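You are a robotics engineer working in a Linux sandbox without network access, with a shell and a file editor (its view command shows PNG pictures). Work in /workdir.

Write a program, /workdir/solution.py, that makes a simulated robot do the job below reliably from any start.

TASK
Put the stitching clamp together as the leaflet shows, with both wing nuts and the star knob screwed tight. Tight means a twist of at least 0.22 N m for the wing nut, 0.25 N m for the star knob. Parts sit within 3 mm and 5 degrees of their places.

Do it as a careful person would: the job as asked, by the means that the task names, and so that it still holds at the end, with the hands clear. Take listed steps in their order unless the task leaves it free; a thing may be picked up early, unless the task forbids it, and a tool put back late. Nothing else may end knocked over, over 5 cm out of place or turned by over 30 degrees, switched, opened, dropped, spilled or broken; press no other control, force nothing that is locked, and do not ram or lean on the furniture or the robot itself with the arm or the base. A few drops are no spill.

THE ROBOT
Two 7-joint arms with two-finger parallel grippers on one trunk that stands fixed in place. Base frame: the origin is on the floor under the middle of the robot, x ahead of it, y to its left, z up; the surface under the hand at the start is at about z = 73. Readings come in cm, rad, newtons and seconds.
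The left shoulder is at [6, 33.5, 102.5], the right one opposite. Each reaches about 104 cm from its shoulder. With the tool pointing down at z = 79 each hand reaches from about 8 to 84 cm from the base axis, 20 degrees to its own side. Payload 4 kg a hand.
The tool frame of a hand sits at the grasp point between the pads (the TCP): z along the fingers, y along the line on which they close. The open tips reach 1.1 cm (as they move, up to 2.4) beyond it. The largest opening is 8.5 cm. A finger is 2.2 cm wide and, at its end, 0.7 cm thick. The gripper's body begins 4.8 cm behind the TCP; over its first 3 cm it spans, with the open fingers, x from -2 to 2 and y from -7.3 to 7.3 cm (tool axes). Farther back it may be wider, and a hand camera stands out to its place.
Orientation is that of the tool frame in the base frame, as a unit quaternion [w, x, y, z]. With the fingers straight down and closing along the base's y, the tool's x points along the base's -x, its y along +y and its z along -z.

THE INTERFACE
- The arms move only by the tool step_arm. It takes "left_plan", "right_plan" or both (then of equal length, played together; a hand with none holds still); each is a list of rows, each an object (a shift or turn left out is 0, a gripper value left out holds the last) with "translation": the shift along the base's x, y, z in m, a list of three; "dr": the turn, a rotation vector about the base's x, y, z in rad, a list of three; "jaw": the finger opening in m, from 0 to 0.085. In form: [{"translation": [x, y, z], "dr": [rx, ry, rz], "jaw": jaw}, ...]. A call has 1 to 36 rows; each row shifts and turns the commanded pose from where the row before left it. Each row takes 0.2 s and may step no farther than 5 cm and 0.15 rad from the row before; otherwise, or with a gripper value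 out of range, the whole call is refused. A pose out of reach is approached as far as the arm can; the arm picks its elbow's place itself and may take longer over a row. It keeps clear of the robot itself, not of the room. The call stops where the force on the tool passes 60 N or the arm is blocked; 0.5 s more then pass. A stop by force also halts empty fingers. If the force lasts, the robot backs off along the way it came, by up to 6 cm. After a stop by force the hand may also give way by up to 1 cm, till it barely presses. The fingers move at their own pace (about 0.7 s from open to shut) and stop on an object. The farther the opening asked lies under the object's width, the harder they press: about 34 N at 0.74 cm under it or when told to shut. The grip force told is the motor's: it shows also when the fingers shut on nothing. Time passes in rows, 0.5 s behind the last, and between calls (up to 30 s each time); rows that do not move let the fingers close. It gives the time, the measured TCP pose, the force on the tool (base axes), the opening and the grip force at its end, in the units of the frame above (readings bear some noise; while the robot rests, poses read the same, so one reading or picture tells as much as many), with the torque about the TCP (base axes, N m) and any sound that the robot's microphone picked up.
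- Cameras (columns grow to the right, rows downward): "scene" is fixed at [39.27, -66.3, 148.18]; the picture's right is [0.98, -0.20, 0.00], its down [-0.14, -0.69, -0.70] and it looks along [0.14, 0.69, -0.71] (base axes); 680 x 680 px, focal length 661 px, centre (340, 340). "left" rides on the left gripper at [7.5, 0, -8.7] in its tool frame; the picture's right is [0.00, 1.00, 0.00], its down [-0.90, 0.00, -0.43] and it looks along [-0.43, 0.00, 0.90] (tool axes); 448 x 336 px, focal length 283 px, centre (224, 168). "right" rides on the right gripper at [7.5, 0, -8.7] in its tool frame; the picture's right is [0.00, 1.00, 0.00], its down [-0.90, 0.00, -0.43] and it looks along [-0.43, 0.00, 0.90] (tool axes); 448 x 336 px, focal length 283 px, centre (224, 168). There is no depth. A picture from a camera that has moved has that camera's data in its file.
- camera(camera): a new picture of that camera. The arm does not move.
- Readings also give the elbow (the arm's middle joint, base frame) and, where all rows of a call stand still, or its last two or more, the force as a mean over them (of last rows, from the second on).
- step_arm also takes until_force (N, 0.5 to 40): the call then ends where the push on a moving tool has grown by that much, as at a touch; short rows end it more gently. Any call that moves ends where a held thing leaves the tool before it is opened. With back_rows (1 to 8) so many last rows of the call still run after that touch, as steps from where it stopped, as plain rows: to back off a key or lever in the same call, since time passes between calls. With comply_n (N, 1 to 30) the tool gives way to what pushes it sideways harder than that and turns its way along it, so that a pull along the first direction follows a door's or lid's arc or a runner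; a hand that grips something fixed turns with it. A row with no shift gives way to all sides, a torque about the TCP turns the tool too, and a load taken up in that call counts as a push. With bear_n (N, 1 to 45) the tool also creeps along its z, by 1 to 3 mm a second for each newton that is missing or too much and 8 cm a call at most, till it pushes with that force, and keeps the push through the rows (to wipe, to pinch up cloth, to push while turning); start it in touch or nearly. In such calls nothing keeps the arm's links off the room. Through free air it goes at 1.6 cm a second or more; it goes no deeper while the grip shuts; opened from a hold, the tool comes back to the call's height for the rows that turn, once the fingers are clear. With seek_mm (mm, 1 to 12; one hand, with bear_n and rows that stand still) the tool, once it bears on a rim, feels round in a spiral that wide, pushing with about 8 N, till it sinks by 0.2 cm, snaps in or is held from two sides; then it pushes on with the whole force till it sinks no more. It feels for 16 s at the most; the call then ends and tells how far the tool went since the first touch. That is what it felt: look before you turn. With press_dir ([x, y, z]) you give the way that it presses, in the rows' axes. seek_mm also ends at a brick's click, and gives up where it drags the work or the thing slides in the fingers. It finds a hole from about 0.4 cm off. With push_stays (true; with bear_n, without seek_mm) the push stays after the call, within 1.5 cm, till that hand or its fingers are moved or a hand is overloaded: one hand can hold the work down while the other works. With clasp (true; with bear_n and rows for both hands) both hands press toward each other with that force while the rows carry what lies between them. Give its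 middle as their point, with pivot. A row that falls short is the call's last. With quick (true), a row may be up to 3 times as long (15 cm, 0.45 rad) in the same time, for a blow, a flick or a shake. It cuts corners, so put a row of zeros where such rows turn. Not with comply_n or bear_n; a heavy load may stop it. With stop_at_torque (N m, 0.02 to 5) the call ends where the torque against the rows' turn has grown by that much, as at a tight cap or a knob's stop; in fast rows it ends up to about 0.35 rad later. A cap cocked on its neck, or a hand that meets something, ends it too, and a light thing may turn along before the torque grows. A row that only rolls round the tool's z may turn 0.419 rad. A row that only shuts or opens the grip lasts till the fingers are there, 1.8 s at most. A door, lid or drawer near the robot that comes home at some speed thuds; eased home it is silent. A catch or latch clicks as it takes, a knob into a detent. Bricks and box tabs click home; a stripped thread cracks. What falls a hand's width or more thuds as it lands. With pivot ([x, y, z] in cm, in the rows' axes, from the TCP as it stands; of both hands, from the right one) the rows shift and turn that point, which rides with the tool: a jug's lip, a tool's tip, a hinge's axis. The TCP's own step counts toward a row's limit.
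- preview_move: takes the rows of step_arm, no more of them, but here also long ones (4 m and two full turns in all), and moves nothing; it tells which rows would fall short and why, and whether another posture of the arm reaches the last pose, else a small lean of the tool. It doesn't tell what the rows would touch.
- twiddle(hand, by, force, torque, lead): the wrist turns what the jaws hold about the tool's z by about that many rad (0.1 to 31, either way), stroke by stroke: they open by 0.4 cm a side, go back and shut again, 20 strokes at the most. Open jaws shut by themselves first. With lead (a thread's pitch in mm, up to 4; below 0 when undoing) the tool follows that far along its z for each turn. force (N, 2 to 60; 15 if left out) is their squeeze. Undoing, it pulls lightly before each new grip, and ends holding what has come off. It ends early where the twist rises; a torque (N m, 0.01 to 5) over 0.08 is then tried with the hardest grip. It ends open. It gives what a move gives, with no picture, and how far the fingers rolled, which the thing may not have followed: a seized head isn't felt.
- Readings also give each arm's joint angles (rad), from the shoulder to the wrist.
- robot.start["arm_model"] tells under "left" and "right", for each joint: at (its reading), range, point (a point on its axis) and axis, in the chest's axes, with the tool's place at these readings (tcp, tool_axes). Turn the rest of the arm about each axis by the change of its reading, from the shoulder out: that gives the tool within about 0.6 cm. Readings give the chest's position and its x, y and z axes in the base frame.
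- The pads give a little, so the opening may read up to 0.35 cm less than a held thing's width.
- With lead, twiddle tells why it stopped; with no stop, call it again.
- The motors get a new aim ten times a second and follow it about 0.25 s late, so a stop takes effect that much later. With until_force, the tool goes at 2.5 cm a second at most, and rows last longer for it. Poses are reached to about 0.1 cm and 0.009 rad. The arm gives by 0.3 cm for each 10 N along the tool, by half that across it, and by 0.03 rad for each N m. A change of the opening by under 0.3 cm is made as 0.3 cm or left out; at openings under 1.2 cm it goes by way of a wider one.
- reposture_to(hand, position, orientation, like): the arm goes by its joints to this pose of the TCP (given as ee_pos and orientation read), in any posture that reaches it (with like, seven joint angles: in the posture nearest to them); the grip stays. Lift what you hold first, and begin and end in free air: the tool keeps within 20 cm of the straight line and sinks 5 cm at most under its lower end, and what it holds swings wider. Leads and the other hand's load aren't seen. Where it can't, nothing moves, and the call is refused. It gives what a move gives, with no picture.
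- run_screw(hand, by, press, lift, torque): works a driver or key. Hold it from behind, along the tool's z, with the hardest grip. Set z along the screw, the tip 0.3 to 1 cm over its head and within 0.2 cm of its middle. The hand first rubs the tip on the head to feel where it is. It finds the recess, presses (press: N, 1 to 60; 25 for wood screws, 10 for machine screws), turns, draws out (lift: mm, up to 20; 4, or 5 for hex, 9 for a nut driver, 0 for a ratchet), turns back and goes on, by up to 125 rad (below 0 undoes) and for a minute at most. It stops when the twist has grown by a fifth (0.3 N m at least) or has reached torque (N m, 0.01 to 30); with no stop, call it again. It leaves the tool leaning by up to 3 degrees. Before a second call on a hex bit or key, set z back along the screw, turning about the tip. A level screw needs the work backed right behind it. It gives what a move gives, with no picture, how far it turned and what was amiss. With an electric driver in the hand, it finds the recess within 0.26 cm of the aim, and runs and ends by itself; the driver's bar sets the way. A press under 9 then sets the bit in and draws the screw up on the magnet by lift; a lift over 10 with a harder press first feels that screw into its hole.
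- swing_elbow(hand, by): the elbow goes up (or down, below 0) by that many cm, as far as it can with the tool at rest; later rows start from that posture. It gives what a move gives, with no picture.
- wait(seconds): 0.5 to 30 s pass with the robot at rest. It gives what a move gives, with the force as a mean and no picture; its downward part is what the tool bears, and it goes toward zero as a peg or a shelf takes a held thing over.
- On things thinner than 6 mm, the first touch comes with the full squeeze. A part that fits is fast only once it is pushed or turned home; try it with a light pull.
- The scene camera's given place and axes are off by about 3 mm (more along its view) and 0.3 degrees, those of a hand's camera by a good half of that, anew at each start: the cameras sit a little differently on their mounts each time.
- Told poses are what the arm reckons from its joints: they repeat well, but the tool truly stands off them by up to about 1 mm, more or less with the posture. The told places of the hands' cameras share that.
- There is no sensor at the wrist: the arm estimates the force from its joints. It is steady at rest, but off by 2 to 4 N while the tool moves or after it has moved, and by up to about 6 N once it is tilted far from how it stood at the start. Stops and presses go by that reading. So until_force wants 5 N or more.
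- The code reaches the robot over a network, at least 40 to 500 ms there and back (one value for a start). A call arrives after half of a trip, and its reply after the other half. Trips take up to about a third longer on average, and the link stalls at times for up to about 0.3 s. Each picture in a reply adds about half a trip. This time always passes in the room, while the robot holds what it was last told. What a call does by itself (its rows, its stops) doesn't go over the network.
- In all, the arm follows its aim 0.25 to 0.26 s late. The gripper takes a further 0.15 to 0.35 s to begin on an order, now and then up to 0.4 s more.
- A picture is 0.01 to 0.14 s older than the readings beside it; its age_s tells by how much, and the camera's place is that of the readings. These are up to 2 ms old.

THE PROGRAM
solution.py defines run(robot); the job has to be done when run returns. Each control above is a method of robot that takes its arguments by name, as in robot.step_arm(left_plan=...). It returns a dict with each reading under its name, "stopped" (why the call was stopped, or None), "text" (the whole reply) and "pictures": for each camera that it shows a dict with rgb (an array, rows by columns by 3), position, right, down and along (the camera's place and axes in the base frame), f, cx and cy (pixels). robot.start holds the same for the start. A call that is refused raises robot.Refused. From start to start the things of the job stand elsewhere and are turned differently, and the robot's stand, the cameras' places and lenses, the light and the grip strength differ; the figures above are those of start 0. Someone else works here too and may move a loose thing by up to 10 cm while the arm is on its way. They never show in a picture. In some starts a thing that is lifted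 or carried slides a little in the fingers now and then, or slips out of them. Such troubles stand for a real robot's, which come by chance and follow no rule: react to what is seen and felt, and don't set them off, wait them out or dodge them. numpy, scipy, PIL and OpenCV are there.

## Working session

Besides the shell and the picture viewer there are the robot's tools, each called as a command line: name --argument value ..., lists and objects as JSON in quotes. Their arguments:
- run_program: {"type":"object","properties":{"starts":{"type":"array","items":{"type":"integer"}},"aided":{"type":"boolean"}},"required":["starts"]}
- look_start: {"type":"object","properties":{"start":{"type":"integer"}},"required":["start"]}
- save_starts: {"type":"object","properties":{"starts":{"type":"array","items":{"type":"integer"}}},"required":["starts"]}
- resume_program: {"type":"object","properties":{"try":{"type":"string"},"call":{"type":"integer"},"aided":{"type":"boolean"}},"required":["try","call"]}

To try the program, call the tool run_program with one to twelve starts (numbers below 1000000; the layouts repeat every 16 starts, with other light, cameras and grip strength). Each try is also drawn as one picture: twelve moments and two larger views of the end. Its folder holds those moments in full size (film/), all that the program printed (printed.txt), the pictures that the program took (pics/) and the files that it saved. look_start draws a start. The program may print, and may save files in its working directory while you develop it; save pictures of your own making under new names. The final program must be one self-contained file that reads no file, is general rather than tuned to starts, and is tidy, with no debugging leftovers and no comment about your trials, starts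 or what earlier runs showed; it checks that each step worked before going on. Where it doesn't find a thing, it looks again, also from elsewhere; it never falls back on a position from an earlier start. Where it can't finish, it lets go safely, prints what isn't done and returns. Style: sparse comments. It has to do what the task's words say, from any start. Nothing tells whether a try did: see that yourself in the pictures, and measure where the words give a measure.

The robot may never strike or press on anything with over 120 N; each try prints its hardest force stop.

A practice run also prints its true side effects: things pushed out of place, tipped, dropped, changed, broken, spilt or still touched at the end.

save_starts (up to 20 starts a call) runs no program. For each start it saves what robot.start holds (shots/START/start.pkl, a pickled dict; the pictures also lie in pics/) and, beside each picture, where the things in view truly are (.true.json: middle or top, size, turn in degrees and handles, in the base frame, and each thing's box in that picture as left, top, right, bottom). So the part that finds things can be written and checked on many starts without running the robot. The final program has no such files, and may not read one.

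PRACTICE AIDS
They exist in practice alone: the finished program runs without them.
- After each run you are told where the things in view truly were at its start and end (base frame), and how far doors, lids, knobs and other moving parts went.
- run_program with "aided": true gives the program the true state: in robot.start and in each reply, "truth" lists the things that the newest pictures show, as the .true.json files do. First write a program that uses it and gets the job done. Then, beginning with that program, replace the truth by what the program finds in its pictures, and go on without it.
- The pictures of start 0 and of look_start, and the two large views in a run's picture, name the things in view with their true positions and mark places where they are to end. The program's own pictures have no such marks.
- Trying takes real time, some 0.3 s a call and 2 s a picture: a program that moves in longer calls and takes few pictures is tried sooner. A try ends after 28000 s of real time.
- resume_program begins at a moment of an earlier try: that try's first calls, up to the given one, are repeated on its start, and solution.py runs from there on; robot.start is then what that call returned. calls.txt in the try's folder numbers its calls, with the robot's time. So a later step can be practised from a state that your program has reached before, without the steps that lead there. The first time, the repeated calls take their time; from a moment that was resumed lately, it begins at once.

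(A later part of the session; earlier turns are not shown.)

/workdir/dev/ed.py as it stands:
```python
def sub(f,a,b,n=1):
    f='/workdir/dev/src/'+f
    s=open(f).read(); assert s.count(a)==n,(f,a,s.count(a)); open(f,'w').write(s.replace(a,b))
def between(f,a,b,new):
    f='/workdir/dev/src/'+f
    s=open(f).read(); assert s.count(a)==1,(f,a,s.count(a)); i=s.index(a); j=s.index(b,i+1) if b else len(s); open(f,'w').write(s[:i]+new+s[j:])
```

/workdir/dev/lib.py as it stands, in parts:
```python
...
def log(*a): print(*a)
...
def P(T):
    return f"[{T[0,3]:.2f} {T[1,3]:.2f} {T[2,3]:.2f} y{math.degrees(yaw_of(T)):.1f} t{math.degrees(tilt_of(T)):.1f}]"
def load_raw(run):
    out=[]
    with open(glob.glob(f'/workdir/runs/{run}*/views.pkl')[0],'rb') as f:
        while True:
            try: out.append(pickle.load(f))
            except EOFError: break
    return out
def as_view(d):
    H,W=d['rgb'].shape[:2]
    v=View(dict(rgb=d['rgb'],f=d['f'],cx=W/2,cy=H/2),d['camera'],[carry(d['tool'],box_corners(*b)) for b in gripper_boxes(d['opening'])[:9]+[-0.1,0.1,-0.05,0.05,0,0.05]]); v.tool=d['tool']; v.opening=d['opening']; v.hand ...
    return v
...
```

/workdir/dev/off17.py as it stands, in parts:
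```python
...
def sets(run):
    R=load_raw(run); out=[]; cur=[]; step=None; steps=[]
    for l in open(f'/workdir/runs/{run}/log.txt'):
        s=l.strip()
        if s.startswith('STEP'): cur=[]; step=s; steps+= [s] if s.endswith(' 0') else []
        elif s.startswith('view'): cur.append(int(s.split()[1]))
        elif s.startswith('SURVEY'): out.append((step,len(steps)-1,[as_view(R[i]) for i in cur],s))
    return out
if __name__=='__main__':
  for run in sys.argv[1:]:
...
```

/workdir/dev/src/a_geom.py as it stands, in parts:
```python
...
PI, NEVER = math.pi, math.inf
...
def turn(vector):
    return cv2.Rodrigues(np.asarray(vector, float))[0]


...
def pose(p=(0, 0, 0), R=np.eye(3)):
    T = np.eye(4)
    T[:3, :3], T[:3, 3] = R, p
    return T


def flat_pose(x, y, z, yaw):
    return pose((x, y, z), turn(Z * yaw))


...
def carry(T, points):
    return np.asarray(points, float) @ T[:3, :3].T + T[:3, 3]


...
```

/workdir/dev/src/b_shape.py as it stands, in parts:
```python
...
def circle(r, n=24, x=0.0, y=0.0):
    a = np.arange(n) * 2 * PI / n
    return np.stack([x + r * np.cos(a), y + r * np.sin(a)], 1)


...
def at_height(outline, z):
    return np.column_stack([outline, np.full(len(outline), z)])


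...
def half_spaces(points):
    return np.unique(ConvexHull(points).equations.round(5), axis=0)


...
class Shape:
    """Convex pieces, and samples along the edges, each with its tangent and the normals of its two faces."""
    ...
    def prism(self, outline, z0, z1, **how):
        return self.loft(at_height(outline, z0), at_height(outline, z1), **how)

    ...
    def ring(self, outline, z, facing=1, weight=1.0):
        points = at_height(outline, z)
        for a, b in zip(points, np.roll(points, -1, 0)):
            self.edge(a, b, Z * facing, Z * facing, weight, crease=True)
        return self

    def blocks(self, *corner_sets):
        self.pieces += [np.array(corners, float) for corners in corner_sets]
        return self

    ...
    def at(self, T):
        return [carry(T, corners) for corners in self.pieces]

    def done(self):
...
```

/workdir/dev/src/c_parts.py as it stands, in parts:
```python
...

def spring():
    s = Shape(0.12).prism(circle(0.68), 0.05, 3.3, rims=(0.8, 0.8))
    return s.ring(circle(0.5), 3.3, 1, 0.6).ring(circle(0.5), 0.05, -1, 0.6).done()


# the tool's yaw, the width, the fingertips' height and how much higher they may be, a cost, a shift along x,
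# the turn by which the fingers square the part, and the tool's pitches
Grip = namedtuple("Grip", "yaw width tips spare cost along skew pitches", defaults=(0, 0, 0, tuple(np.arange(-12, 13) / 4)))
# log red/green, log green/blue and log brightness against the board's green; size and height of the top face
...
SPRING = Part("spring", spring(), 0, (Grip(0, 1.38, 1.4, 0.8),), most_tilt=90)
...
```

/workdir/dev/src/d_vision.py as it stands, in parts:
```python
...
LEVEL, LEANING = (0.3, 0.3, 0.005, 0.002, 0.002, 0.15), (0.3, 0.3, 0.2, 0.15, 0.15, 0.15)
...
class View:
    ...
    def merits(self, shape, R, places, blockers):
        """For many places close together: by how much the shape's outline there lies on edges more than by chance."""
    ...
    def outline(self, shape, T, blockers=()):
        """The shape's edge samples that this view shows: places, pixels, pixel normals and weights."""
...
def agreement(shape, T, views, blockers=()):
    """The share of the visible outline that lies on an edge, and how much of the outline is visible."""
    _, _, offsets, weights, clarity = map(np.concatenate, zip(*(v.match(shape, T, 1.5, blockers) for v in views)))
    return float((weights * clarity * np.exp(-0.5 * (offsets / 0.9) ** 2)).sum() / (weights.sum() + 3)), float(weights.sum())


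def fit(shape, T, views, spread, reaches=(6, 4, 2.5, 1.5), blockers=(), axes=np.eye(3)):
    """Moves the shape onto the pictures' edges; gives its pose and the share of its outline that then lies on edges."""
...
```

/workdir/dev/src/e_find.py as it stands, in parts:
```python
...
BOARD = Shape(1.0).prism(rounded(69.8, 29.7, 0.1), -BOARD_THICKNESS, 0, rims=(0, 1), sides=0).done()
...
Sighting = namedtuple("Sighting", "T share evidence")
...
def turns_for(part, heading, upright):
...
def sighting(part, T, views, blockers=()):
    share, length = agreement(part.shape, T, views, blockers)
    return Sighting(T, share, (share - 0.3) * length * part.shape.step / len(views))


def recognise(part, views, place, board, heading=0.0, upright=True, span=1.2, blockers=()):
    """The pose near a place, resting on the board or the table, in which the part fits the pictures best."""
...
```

View /workdir/v/a.png

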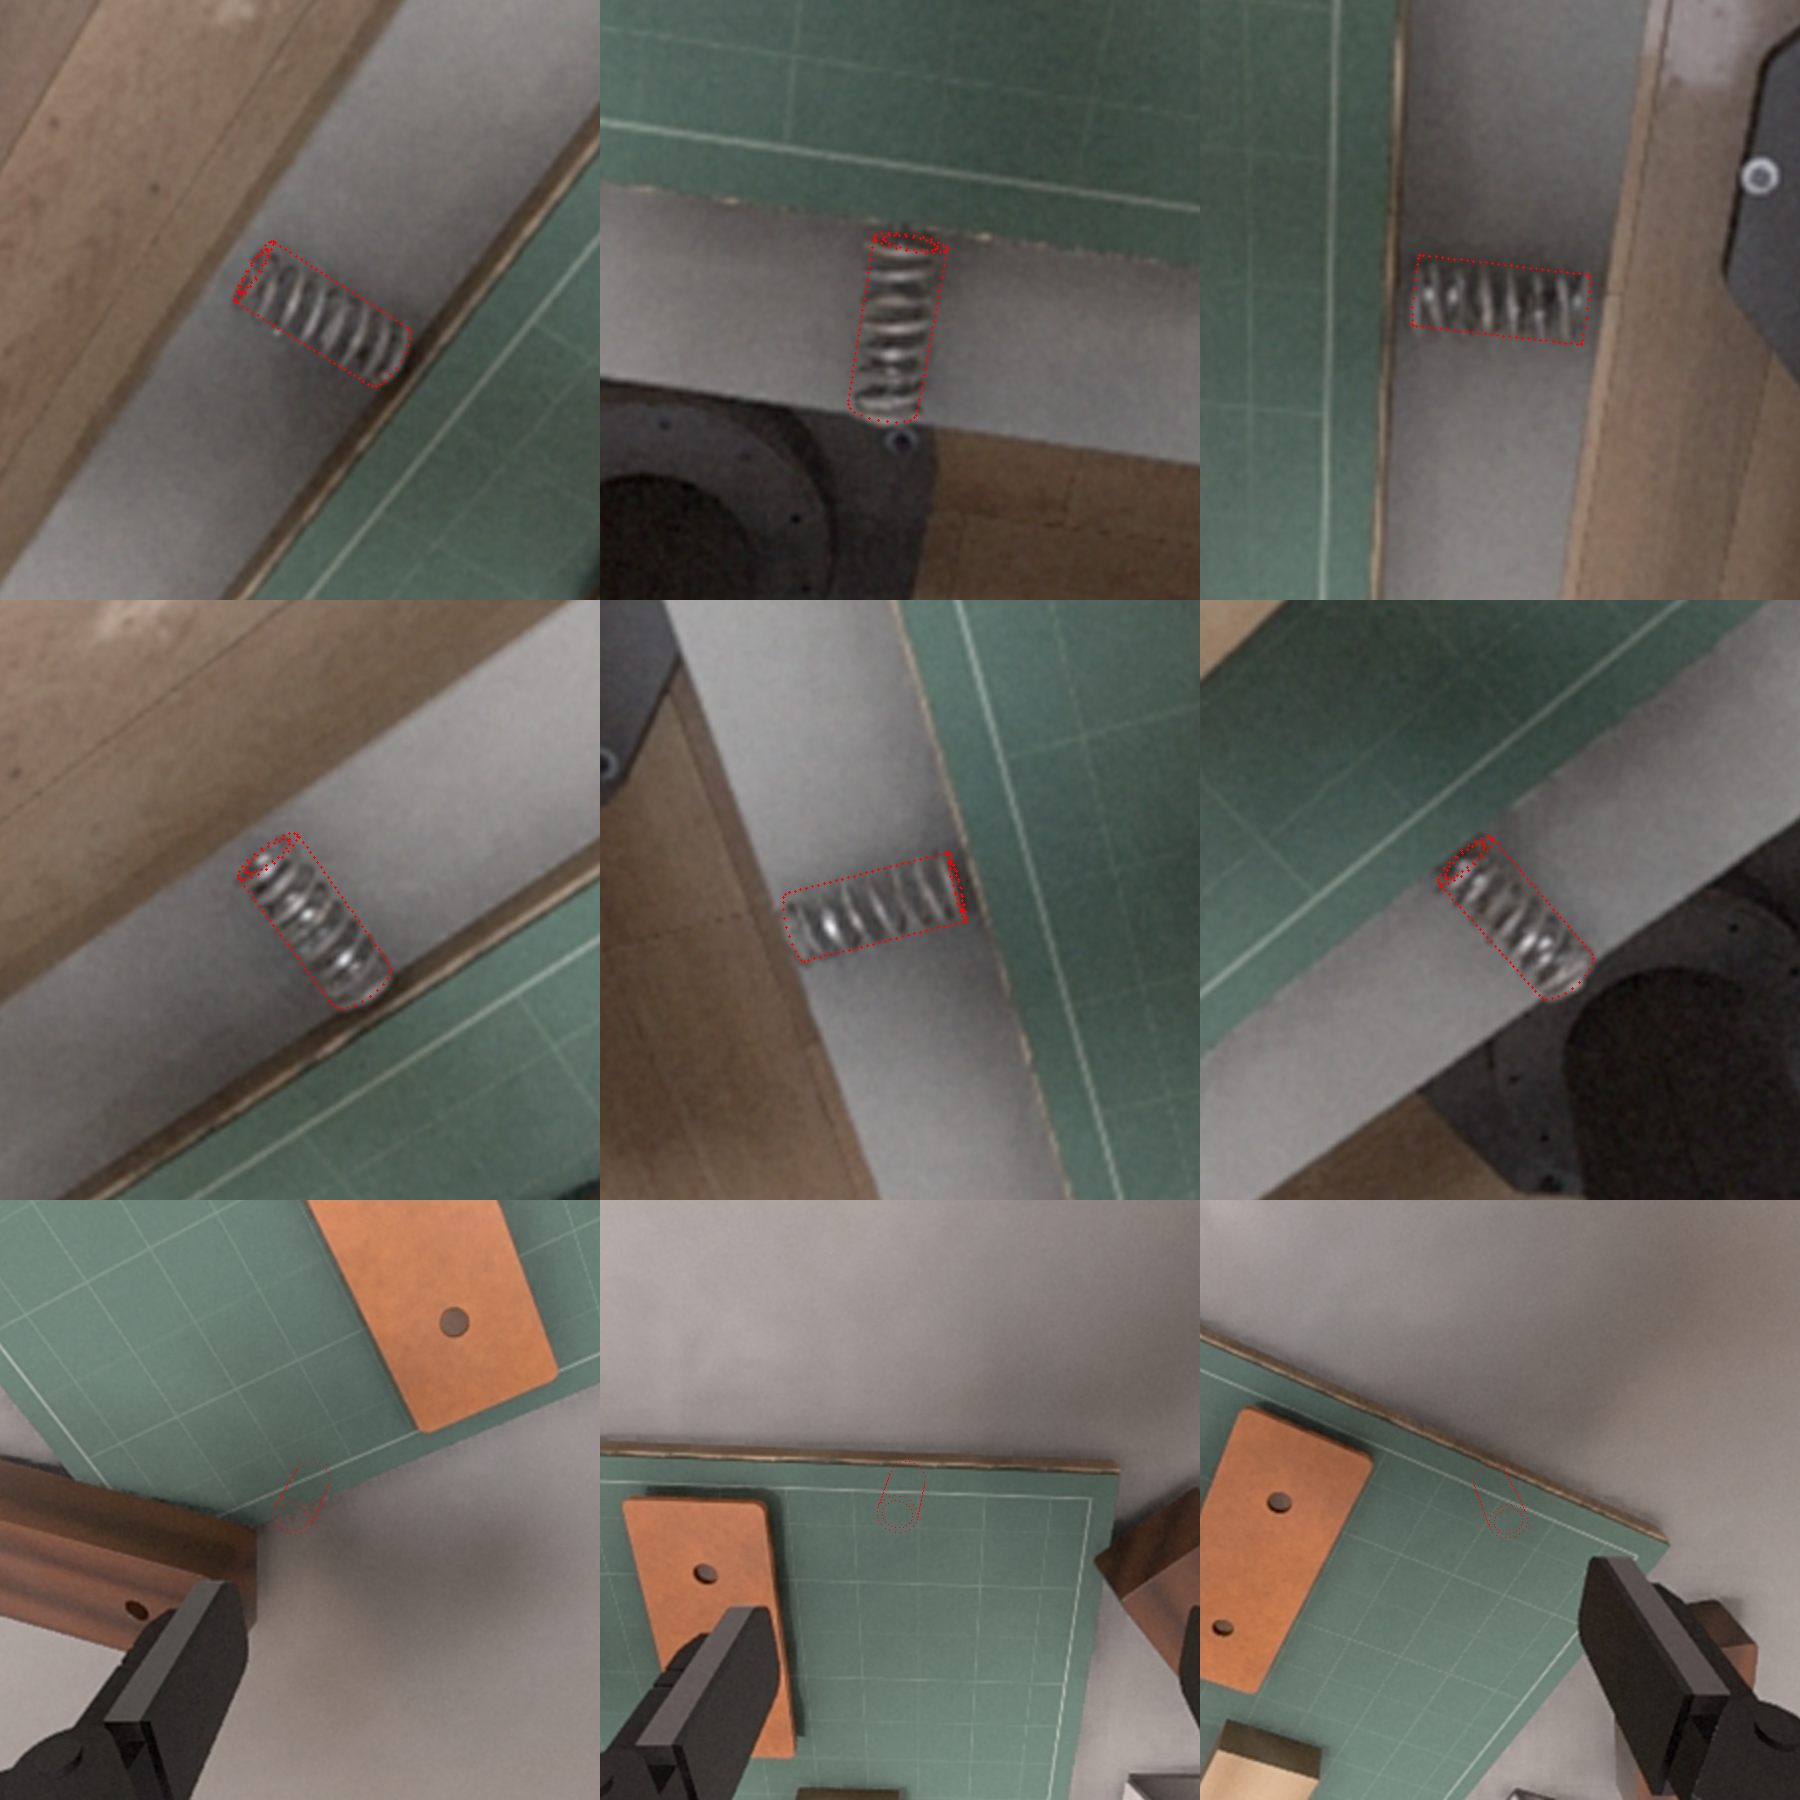

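```bash
cd /workdir/dev; export OMP_NUM_THREADS=1 OPENBLAS_NUM_THREADS=1; python3 - <<'E'
from ed import *
between('c_parts.py','def spring():','''

# the tool's yaw''','''def spring(coils=0.5):
    s = Shape(0.12).prism(circle(0.68), 0.05, 3.3, rims=(0.8, 0.8))
    for z, facing in itertools.product(np.linspace(0.55, 2.8, 6), (-1, 1)):
        s.ring(circle(0.68), z, facing, coils)
    return s.ring(circle(0.5), 3.3, 1, 0.6).ring(circle(0.5), 0.05, -1, 0.6).done()
''')
sub('e_find.py','''    share, length = agreement(part.shape, T, views, blockers)
    return Sighting(''','''    share, length = agreement(part.shape, T, views, blockers)
    share *= min(1, 2 * length / (1 + sum(view.outline(part.shape, T)[3].sum() for view in views)))
    return Sighting(''')
E
cat > off19.py <<'E'
from lib import *
import re,time,os
def close_sets(run):
    R=load_raw(run); cur=[]; board=None
    for l in open(f'/workdir/runs/{run}/log.txt'):
        s=l.strip()
        if s.startswith('view'): cur.append(int(s.split()[1]))
        elif s.startswith('SURVEY'):
            a=re.findall(r'-?\d+\.\d+',s); board=flat_pose(*map(float,a[:3]),math.radians(float(a[3])))
        elif s.startswith('inspect spring') or s.startswith('examine'):
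            a=list(map(float,re.findall(r'-?\d+\.\d*',s)[:3]))
            yield s,np.array(a),board,[as_view(R[i]) for i in cur[-3:]]
if __name__=='__main__':
  for run in sys.argv[1:]:
    for s,p,board,V in close_sets(run):
        print(run,s[:90]); bl=[half_spaces(b) for b in BOARD.at(board)]
        for w in (0.001,0.3,0.6):
            part=replace(SPRING,shape=spring(w)); t=time.time()
            u=recognise(part,V,p,board,span=1.5,blockers=bl); f=recognise(part,V,p,board,upright=False,span=1.5,blockers=bl)
            print('    ',w,'up',P(u.T),round(u.share,2),round(u.evidence,1),'lean',f.T is not None and P(f.T),round(f.share,2),round(f.evidence,1),round(time.time()-t,1))
E
python3 off19.py 015_start10 015_start5 015_start1 > /tmp/a.txt & python3 off19.py 015_start12 015_start6 015_start2 > /tmp/b.txt; wait; cat /tmp/a.txt /tmp/b.txt
```

```text
015_start10 examine [ 39.4 -12.9  74.5] [('spring', '[39.19 -15.67 72.78 y-2.4 t75.4]', 0.43, 1.3), ('
     0.001 up [40.22 -12.69 72.95 y1.6 t0.0] 0.35 0.5 lean [39.19 -15.68 72.79 y-2.4 t75.6] 0.43 1.3 1.6
     0.3 up [40.23 -12.69 72.95 y1.6 t0.0] 0.37 0.9 lean [42.01 -12.73 73.29 y7.7 t66.6] 0.43 1.8 1.4
     0.6 up [40.23 -12.69 72.95 y1.4 t0.0] 0.37 1.3 lean [39.00 -12.77 73.64 y-11.3 t71.2] 0.45 2.6 1.4
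015_start10 examine [70.8 -4.9 74.5] [('spring', '[70.70 -5.53 74.45 y-0.3 t0.0]', 0.3, -0.0), ('wing 
     0.001 up [70.81 -5.29 74.45 y1.1 t0.0] 0.29 -0.1 lean [71.93 -5.53 72.98 y6.4 t28.5] 0.55 1.8 1.5
     0.3 up [70.54 -5.10 74.45 y2.0 t0.0] 0.34 0.5 lean [71.91 -5.04 72.96 y-0.5 t26.7] 0.53 2.1 1.2
     0.6 up [70.54 -5.11 74.45 y2.3 t0.0] 0.36 1.0 lean [71.91 -4.98 73.01 y-0.0 t27.3] 0.52 2.6 1.2
015_start10 examine [ 42.6 -13.1  74.5] [('spring', '[39.68 -12.88 73.23 y0.7 t71.3]', 0.44, 1.3)]
     0.001 up [42.24 -13.30 72.95 y-0.3 t0.0] 0.33 0.2 lean [43.36 -12.61 73.23 y14.4 t66.0] 0.46 1.4 1.5
     0.3 up [41.11 -12.67 72.95 y1.6 t0.0] 0.36 0.8 lean [42.70 -12.59 73.75 y118.8 t94.7] 0.54 3.1 1.3
     0.6 up [41.11 -12.66 72.95 y0.7 t0.0] 0.38 1.4 lean [42.71 -12.59 73.74 y118.2 t94.7] 0.54 3.8 1.4
015_start10 examine [66.4 35.1 74.5] [('spring', '[63.79 34.30 73.70 y-10.4 t71.8]', 0.72, 1.7)]
     0.001 up [66.96 35.93 74.45 y-1.2 t0.0] 0.27 -0.3 lean [63.52 34.23 73.50 y13.4 t62.4] 0.51 1.5 1.5
     0.3 up [67.04 35.26 72.95 y1.0 t0.0] 0.28 -0.3 lean [63.44 34.27 73.61 y35.6 t65.3] 0.47 1.5 1.2
     0.6 up [67.06 35.25 72.95 y0.6 t0.0] 0.28 -0.2 lean [65.45 34.71 74.60 y-5.1 t21.5] 0.41 1.9 1.2
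015_start5 examine [ 61.7 -10.   74.5] [('spring', '[61.01 -9.90 74.45 y-2.9 t0.0]', 0.68, 3.4), ('wi
     0.001 up [61.00 -9.79 74.45 y4.5 t0.0] 0.6 2.7 lean [60.84 -9.38 74.73 y1.3 t9.5] 0.7 3.7 1.4
     0.3 up [61.02 -9.87 74.45 y1.5 t0.0] 0.66 4.8 lean [61.01 -9.88 74.65 y-2.3 t0.3] 0.73 5.8 1.3
     0.6 up [61.02 -9.90 74.45 y-1.2 t0.1] 0.65 6.2 lean [61.02 -9.87 74.65 y2.1 t0.1] 0.72 7.6 1.3
015_start5 examine [31.1 -6.6 74.5] [('wing nut', '[31.88 -6.44 73.29 y29.5 t32.6]', 0.77, 6.3)]
     0.001 up [30.51 -6.55 72.95 y2.4 t0.0] 0.32 0.2 lean [31.80 -9.50 73.98 y-0.8 t83.4] 0.46 1.6 1.4
     0.3 up [30.51 -6.55 72.95 y2.2 t0.0] 0.32 0.3 lean [31.59 -6.55 72.78 y-0.4 t11.7] 0.46 2.1 1.3
     0.6 up [31.29 -6.62 72.95 y2.6 t0.0] 0.37 1.3 lean [31.03 -6.42 73.39 y-3.4 t17.3] 0.48 3.1 1.3
015_start1 examine [ 52.8 -33.5  74.5] [('star knob', '[53.81 -32.51 73.53 y37.0 t47.1]', 0.78, 8.4)]
     0.001 up [51.30 -34.79 72.95 y0.0 t0.0] 0.0 -0.0 lean [53.01 -34.15 73.54 y-4.4 t88.1] 0.36 0.2 0.4
     0.3 up [51.30 -34.79 72.95 y0.0 t0.0] 0.0 -0.0 lean [51.77 -34.30 73.32 y7.0 t38.1] 0.36 0.2 0.3
     0.6 up [51.30 -34.79 72.95 y0.0 t0.0] 0.0 -0.0 lean [51.81 -34.50 73.42 y8.4 t41.7] 0.31 0.0 0.3
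015_start12 examine [ 36.1 -28.   74.5] [('star knob', '[36.77 -27.15 73.66 y-3.5 t46.9]', 0.76, 7.9)]
     0.001 up [37.60 -26.42 74.45 y1.9 t0.0] 0.27 -0.3 lean [36.84 -26.63 74.12 y-0.2 t86.1] 0.4 1.1 1.6
     0.3 up [37.63 -26.46 74.45 y2.1 t0.0] 0.26 -0.6 lean [35.85 -26.44 75.07 y3.9 t38.1] 0.36 0.9 1.4
     0.6 up [37.68 -26.47 74.45 y1.3 t0.0] 0.27 -0.6 lean [35.80 -26.38 75.02 y4.0 t40.2] 0.36 1.1 1.4
015_start12 inspect spring [39.83 -15.36 74.45 y-1.8 t0.0] 0.75
     0.001 up [39.83 -15.35 74.45 y-1.6 t0.0] 0.75 4.1 lean [39.78 -15.06 74.60 y-2.6 t5.4] 0.71 3.8 1.6
     0.3 up [39.82 -15.36 74.45 y-0.8 t0.0] 0.74 5.9 lean [39.83 -15.35 74.60 y-2.2 t0.2] 0.79 6.5 1.4
     0.6 up [39.83 -15.36 74.45 y-0.8 t0.0] 0.74 7.8 lean [39.83 -15.36 74.66 y-1.9 t0.7] 0.76 8.1 1.4
015_start6 examine [25.   4.2 74.5] [('wing nut', '[25.55 4.36 74.26 y115.0 t122.5]', 0.57, 3.5)]
     0.001 up [24.07 4.95 72.95 y-1.2 t0.0] 0.25 -0.4 lean [24.31 4.58 72.84 y0.6 t86.5] 0.43 1.5 1.6
     0.3 up [24.08 4.96 72.95 y-1.0 t0.0] 0.27 -0.4 lean [23.88 5.18 73.09 y0.9 t20.6] 0.39 1.2 1.3
     0.6 up [24.08 4.96 72.95 y-0.7 t0.0] 0.28 -0.4 lean [23.85 5.21 73.00 y3.6 t20.8] 0.42 2.0 1.4
015_start6 inspect spring [37.72 -22.43 74.45 y1.7 t0.1] 0.8
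     0.001 up [37.72 -22.43 74.45 y1.8 t0.0] 0.8 4.7 lean [37.74 -22.43 74.47 y2.0 t0.4] 0.81 4.7 1.5
     0.3 up [37.72 -22.42 74.45 y1.5 t0.0] 0.75 6.2 lean [37.73 -22.43 74.47 y1.9 t0.3] 0.75 6.2 1.3
     0.6 up [37.72 -22.42 74.45 y1.4 t0.0] 0.72 7.6 lean [37.74 -22.43 74.48 y2.1 t0.4] 0.73 7.7 1.3
015_start2 inspect spring [47.76 -22.78 74.45 y-1.0 t0.0] 0.67
     0.001 up [47.76 -22.78 74.45 y-2.0 t0.0] 0.67 3.3 lean [47.73 -23.13 74.63 y-2.9 t6.0] 0.66 3.2 1.5
     0.3 up [47.76 -22.79 74.45 y-1.1 t0.0] 0.68 5.0 lean [47.76 -22.82 74.65 y-2.7 t0.7] 0.72 5.5 1.4
     0.6 up [47.77 -22.80 74.45 y-1.0 t0.0] 0.68 6.8 lean [47.76 -22.82 74.64 y-2.2 t0.8] 0.71 7.1 1.4
```

```bash
cd /workdir/dev; export OMP_NUM_THREADS=1 OPENBLAS_NUM_THREADS=1; cat > off20.py <<'E'
from off19 import *
def spr(top=3.3,bot=0.05,r=0.68,coils=0.5,ri=0.5,sides=1.0,n=6):
    s = Shape(0.12).prism(circle(r), bot, top, rims=(0.8, 0.8),sides=sides)
    for z, facing in itertools.product(np.linspace(0.5, top-0.5, n), (-1, 1)):
        s.ring(circle(r-0.03), z, facing, coils)
    return s.ring(circle(ri), top, 1, 0.6).ring(circle(ri), bot, -1, 0.6).done()
S=[]
for run in sorted(glob.glob('/workdir/runs/01[45]_start*')):
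    run=run.split('/')[-1]
    try: S+=[(run,s,p,b,V) for s,p,b,V in close_sets(run) if s.startswith('inspect')]
    except Exception as e: print(run,e)
print(len(S))
def ev(**k):
    sh=spr(coils=0.001,**k); return np.round([fit(sh,pose([p[0],p[1],b[2,3]]),V,LEVEL)[1] for _,s,p,b,V in S],2)
for k in [dict(top=t) for t in (3.2,3.3,3.4,3.5,3.6)]+[dict(top=3.4,bot=t) for t in (0,0.1,0.2)]+[dict(top=3.4,r=t) for t in (0.64,0.68,0.72)]+[dict(top=3.4,ri=t) for t in (0.45,0.5,0.55)]:
    e=ev(**k); print(k,e,e.mean().round(3))
L=[x for x in close_sets('015_start10')]
T=pose((40.6,-12.7,73.7),turn(Y*PI/2))@pose((0,0,-1.7))
for w in (0.001,0.5,1,2):
  for sides in (1,0.5):
    sh=spr(top=3.4,coils=w,sides=sides)
    print(w,sides,[(P(t),round(s,2)) for t,s in (fit(sh,T,L[i][3],(.3,.3,.05,.02,.02,.15),(3,2,1.5)) for i in (0,2))])
E
python3 off20.py
```

```text
7
{'top': 3.2} [0.77 0.66 0.65 0.72 0.71 0.65 0.81] 0.71
{'top': 3.3} [0.79 0.71 0.67 0.75 0.79 0.7  0.79] 0.743
{'top': 3.4} [0.73 0.76 0.71 0.73 0.81 0.72 0.75] 0.744
{'top': 3.5} [0.68 0.76 0.72 0.68 0.74 0.7  0.69] 0.71
{'top': 3.6} [0.64 0.71 0.69 0.66 0.67 0.65 0.68] 0.671
{'top': 3.4, 'bot': 0} [0.73 0.76 0.69 0.72 0.8  0.71 0.73] 0.734
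{'top': 3.4, 'bot': 0.1} [0.72 0.77 0.72 0.74 0.81 0.73 0.75] 0.749
{'top': 3.4, 'bot': 0.2} [0.72 0.78 0.73 0.76 0.82 0.74 0.75] 0.757
{'top': 3.4, 'r': 0.64} [0.74 0.67 0.65 0.71 0.76 0.69 0.7 ] 0.703
{'top': 3.4, 'r': 0.68} [0.73 0.76 0.71 0.73 0.81 0.72 0.75] 0.744
{'top': 3.4, 'r': 0.72} [0.65 0.74 0.64 0.66 0.71 0.65 0.67] 0.674
{'top': 3.4, 'ri': 0.45} [0.72 0.73 0.69 0.7  0.75 0.72 0.73] 0.72
{'top': 3.4, 'ri': 0.5} [0.73 0.76 0.71 0.73 0.81 0.72 0.75] 0.744
{'top': 3.4, 'ri': 0.55} [0.73 0.74 0.69 0.74 0.78 0.68 0.76] 0.731
0.001 1 [('[38.88 -12.81 73.69 y6.4 t89.7]', 0.43), ('[38.89 -12.82 73.74 y62.1 t89.9]', 0.49)]
0.001 0.5 [('[38.88 -12.81 73.70 y4.2 t89.7]', 0.5), ('[38.89 -12.81 73.74 y36.1 t89.9]', 0.52)]
0.5 1 [('[38.88 -12.79 73.68 y3.7 t89.7]', 0.47), ('[38.92 -12.81 73.76 y169.9 t90.9]', 0.54)]
0.5 0.5 [('[38.88 -12.78 73.69 y1.3 t89.6]', 0.52), ('[38.92 -12.80 73.76 y178.1 t90.8]', 0.56)]
1 1 [('[38.89 -12.78 73.67 y-0.8 t89.8]', 0.49), ('[38.94 -12.82 73.78 y174.4 t91.4]', 0.57)]
1 0.5 [('[38.89 -12.75 73.67 y-7.6 t89.8]', 0.53), ('[38.94 -12.82 73.78 y-179.6 t91.4]', 0.6)]
2 1 [('[38.89 -12.75 73.62 y-144.2 t90.1]', 0.52), ('[38.94 -12.86 73.80 y179.7 t91.9]', 0.62)]
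2 0.5 [('[38.89 -12.69 73.60 y-154.1 t90.1]', 0.56), ('[38.94 -12.87 73.80 y-176.3 t91.9]', 0.65)]
```

```bash
cd /workdir/dev; export OMP_NUM_THREADS=1 OPENBLAS_NUM_THREADS=1; python3 - <<'E'
from ed import *
between('c_parts.py','def spring(coils=0.5):','''

# the tool's yaw''','''def spring():
    s = Shape(0.12).prism(circle(0.68), 0.1, 3.36, rims=(0.8, 0.8), sides=0.6)
    for z, facing in itertools.product(np.linspace(0.55, 2.85, 6), (-1, 1)):
        s.ring(circle(0.65), z, facing, 0.8)
    return s.ring(circle(0.5), 3.36, 1, 0.6).ring(circle(0.5), 0.1, -1, 0.6).blocks(at_height(circle(0.68), 0).tolist() + [Z]).done()
''')
E
cat > off20.py <<'E'
from off19 import *
L=[x for x in close_sets('015_start10')]
for i in (0,2):
    s,place,board,views=L[i]; part=SPRING; shape=part.shape; blockers=[half_spaces(b) for b in BOARD.at(board)]
    steps=np.linspace(-2,2,15); offsets=place+list(itertools.product(steps,steps,[0,-1.5])); G=[]
    for R in turns_for(part,0,False):
        places = offsets - [*(R @ shape.middle)[:2], (shape.hull @ R[2]).min()]
        merit = sum(v.merits(shape, R, places, blockers) for v in views)
        G.append((merit.max(), pose(places[merit.argmax()], R)))
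    G.sort(key=lambda g:-g[0])
    for m,T in G[:14]:
        F=fit(shape,T,views,LEANING,(6,5,4,3,2,1.5),blockers)[0]; F2=fit(shape,T,views,LEANING,(3,2,2,1.5),blockers)[0]
        print(round(m,2),carry(T,shape.middle),T[:3,2],'->',carry(F,shape.middle),F[:3,2],np.round(sighting(part,F,views,blockers)[1:],2),F2[:3,2],np.round(sighting(part,F2,views,blockers)[1:],2))
    print()
E
python3 off20.py
```

```text
75.81 [ 40.543 -12.614  74.164] [0.948 0.079 0.309] -> [ 40.526 -12.544  74.104] [0.949 0.155 0.276] [0.48 2.72] [0.938 0.118 0.327] [0.51 3.3 ]
67.52 [ 40.543 -12.614  73.68 ] [ 1. -0.  0.] -> [ 40.42  -12.711  73.641] [ 0.968  0.059 -0.244] [0.5  2.58] [0.999 0.04  0.034] [0.51 2.86]
64.3 [ 40.543 -12.614  73.68 ] [-1.  0.  0.] -> [ 40.591 -12.667  73.742] [-0.994 -0.071 -0.085] [0.52 2.97] [-0.989 -0.081 -0.123] [0.53 3.16]
60.04 [ 40.257 -12.614  74.164] [-0.948  0.079  0.309] -> [ 40.111 -12.693  74.041] [-0.94  -0.023  0.34 ] [0.49 2.77] [-0.938  0.061  0.342] [0.4 1.5]
59.92 [ 40.543 -12.614  74.538] [ 0.809 -0.     0.588] -> [ 40.55  -12.543  74.698] [ 0.823 -0.038  0.567] [0.42 2.06] [ 0.82  -0.029  0.571] [0.43 2.14]
59.43 [ 40.543 -12.614  74.166] [-0.922 -0.233  0.309] -> [ 40.468 -12.65   73.798] [-0.898 -0.17   0.407] [0.49 2.98] [-0.914 -0.188  0.359] [0.46 2.34]
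58.66 [ 40.543 -12.614  73.679] [0.951 0.309 0.   ] -> [ 40.512 -12.611  73.711] [ 0.965  0.204 -0.167] [0.51 2.92] [ 0.974  0.206 -0.098] [0.52 3.06]
58.08 [ 40.543 -12.614  73.679] [-0.951 -0.309  0.   ] -> [ 40.557 -12.618  73.51 ] [-0.969 -0.227 -0.097] [0.53 3.17] [-0.967 -0.239 -0.09 ] [0.53 3.11]
57.5 [ 40.543 -12.614  74.538] [-0.809  0.     0.588] -> [ 40.376 -12.656  74.244] [-0.767 -0.03   0.641] [0.43 2.25] [-0.802 -0.007  0.598] [0.4  1.62]
53.69 [ 40.543 -12.9    74.162] [0.871 0.382 0.309] -> [ 40.629 -12.881  74.123] [0.879 0.38  0.287] [0.43 2.03] [0.884 0.359 0.301] [0.44 2.24]
50.69 [ 41.4   -12.614  74.808] [-0.268  0.155  0.951] -> [ 41.393 -12.589  75.091] [-0.244  0.028  0.969] [0.42 2.07] [-0.254  0.124  0.959] [0.4  1.79]
47.92 [ 41.4   -12.614  74.759] [ 0.588 -0.     0.809] -> [ 41.548 -12.636  74.737] [ 0.421 -0.019  0.907] [0.37 1.19] [ 0.553 -0.024  0.833] [0.38 1.41]
47.66 [ 40.543 -12.614  74.808] [0.268 0.155 0.951] -> [ 40.473 -12.748  75.1  ] [0.297 0.097 0.95 ] [0.36 0.91] [0.299 0.125 0.946] [0.36 1.03]
46.39 [ 41.4   -12.614  74.808] [-0.268 -0.155  0.951] -> [ 41.404 -12.657  75.063] [-0.208 -0.152  0.966] [0.4  1.72] [-0.221 -0.127  0.967] [0.4  1.75]

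65.08 [ 40.6   -12.814  73.68 ] [ 1. -0.  0.] -> [ 40.518 -12.75   73.697] [ 0.989  0.056 -0.137] [0.57 3.78] [ 0.984  0.051 -0.173] [0.58 3.92]
64.02 [ 40.6   -12.814  74.164] [0.948 0.079 0.309] -> [ 40.541 -12.744  74.012] [0.964 0.03  0.264] [0.5  3.04] [0.962 0.002 0.274] [0.49 2.85]
63.77 [ 40.886 -12.529  74.538] [-0.809  0.     0.588] -> [ 40.808 -12.582  74.265] [-0.833  0.082  0.548] [0.48 2.9 ] [-0.809  0.059  0.585] [0.45 2.47]
63.46 [ 40.6   -12.814  73.68 ] [-1.  0.  0.] -> [ 40.663 -12.712  73.826] [-0.998 -0.057  0.034] [0.6  4.19] [-0.998 -0.057 -0.003] [0.61 4.33]
62.4 [ 40.886 -12.814  74.164] [-0.948  0.079  0.309] -> [ 40.832 -12.692  73.906] [-0.933  0.011  0.359] [0.52 3.23] [-0.947  0.066  0.315] [0.47 2.5 ]
59.76 [ 40.6   -12.814  74.538] [ 0.809 -0.     0.588] -> [ 40.569 -12.803  74.475] [ 0.855 -0.015  0.519] [0.44 2.44] [ 0.846 -0.015  0.533] [0.44 2.44]
56.93 [ 40.6   -12.529  74.166] [-0.922 -0.233  0.309] -> [ 40.625 -12.593  73.903] [-0.967 -0.19   0.167] [0.55 3.5 ] [-0.909 -0.295  0.293] [0.49 2.58]
56.21 [ 40.6   -12.529  74.533] [0.747 0.31  0.588] -> [ 40.622 -12.457  74.392] [0.742 0.276 0.611] [0.45 2.68] [0.742 0.273 0.612] [0.44 2.47]
54.62 [ 40.6   -12.529  73.679] [-0.951 -0.309  0.   ] -> [ 40.61  -12.478  73.754] [-0.965 -0.256  0.056] [0.54 3.27] [-0.962 -0.266  0.053] [0.53 3.25]
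53.47 [ 40.6   -12.529  74.759] [-0.588  0.     0.809] -> [ 40.42  -12.546  74.625] [-0.456  0.102  0.884] [0.47 2.85] [-0.573  0.073  0.817] [0.42 2.09]
52.46 [ 40.6   -12.814  73.679] [0.951 0.309 0.   ] -> [ 40.454 -12.675  73.613] [ 0.971  0.115 -0.21 ] [0.58 3.94] [ 0.953  0.227 -0.2  ] [0.53 3.15]
51.07 [ 41.457 -12.243  74.759] [-0.509  0.294  0.809] -> [ 41.357 -12.205  74.831] [-0.414  0.253  0.874] [0.36 1.05] [-0.466  0.262  0.845] [0.38 1.38]
50.21 [ 40.6   -12.243  74.759] [0.509 0.294 0.809] -> [ 40.731 -12.238  74.903] [0.47  0.293 0.833] [0.38 1.39] [0.504 0.31  0.806] [0.36 1.06]
49.97 [ 40.6   -12.529  74.808] [0.268 0.155 0.951] -> [ 40.463 -12.639  74.963] [0.254 0.106 0.962] [0.45 2.72] [0.286 0.129 0.95 ] [0.42 2.18]
```

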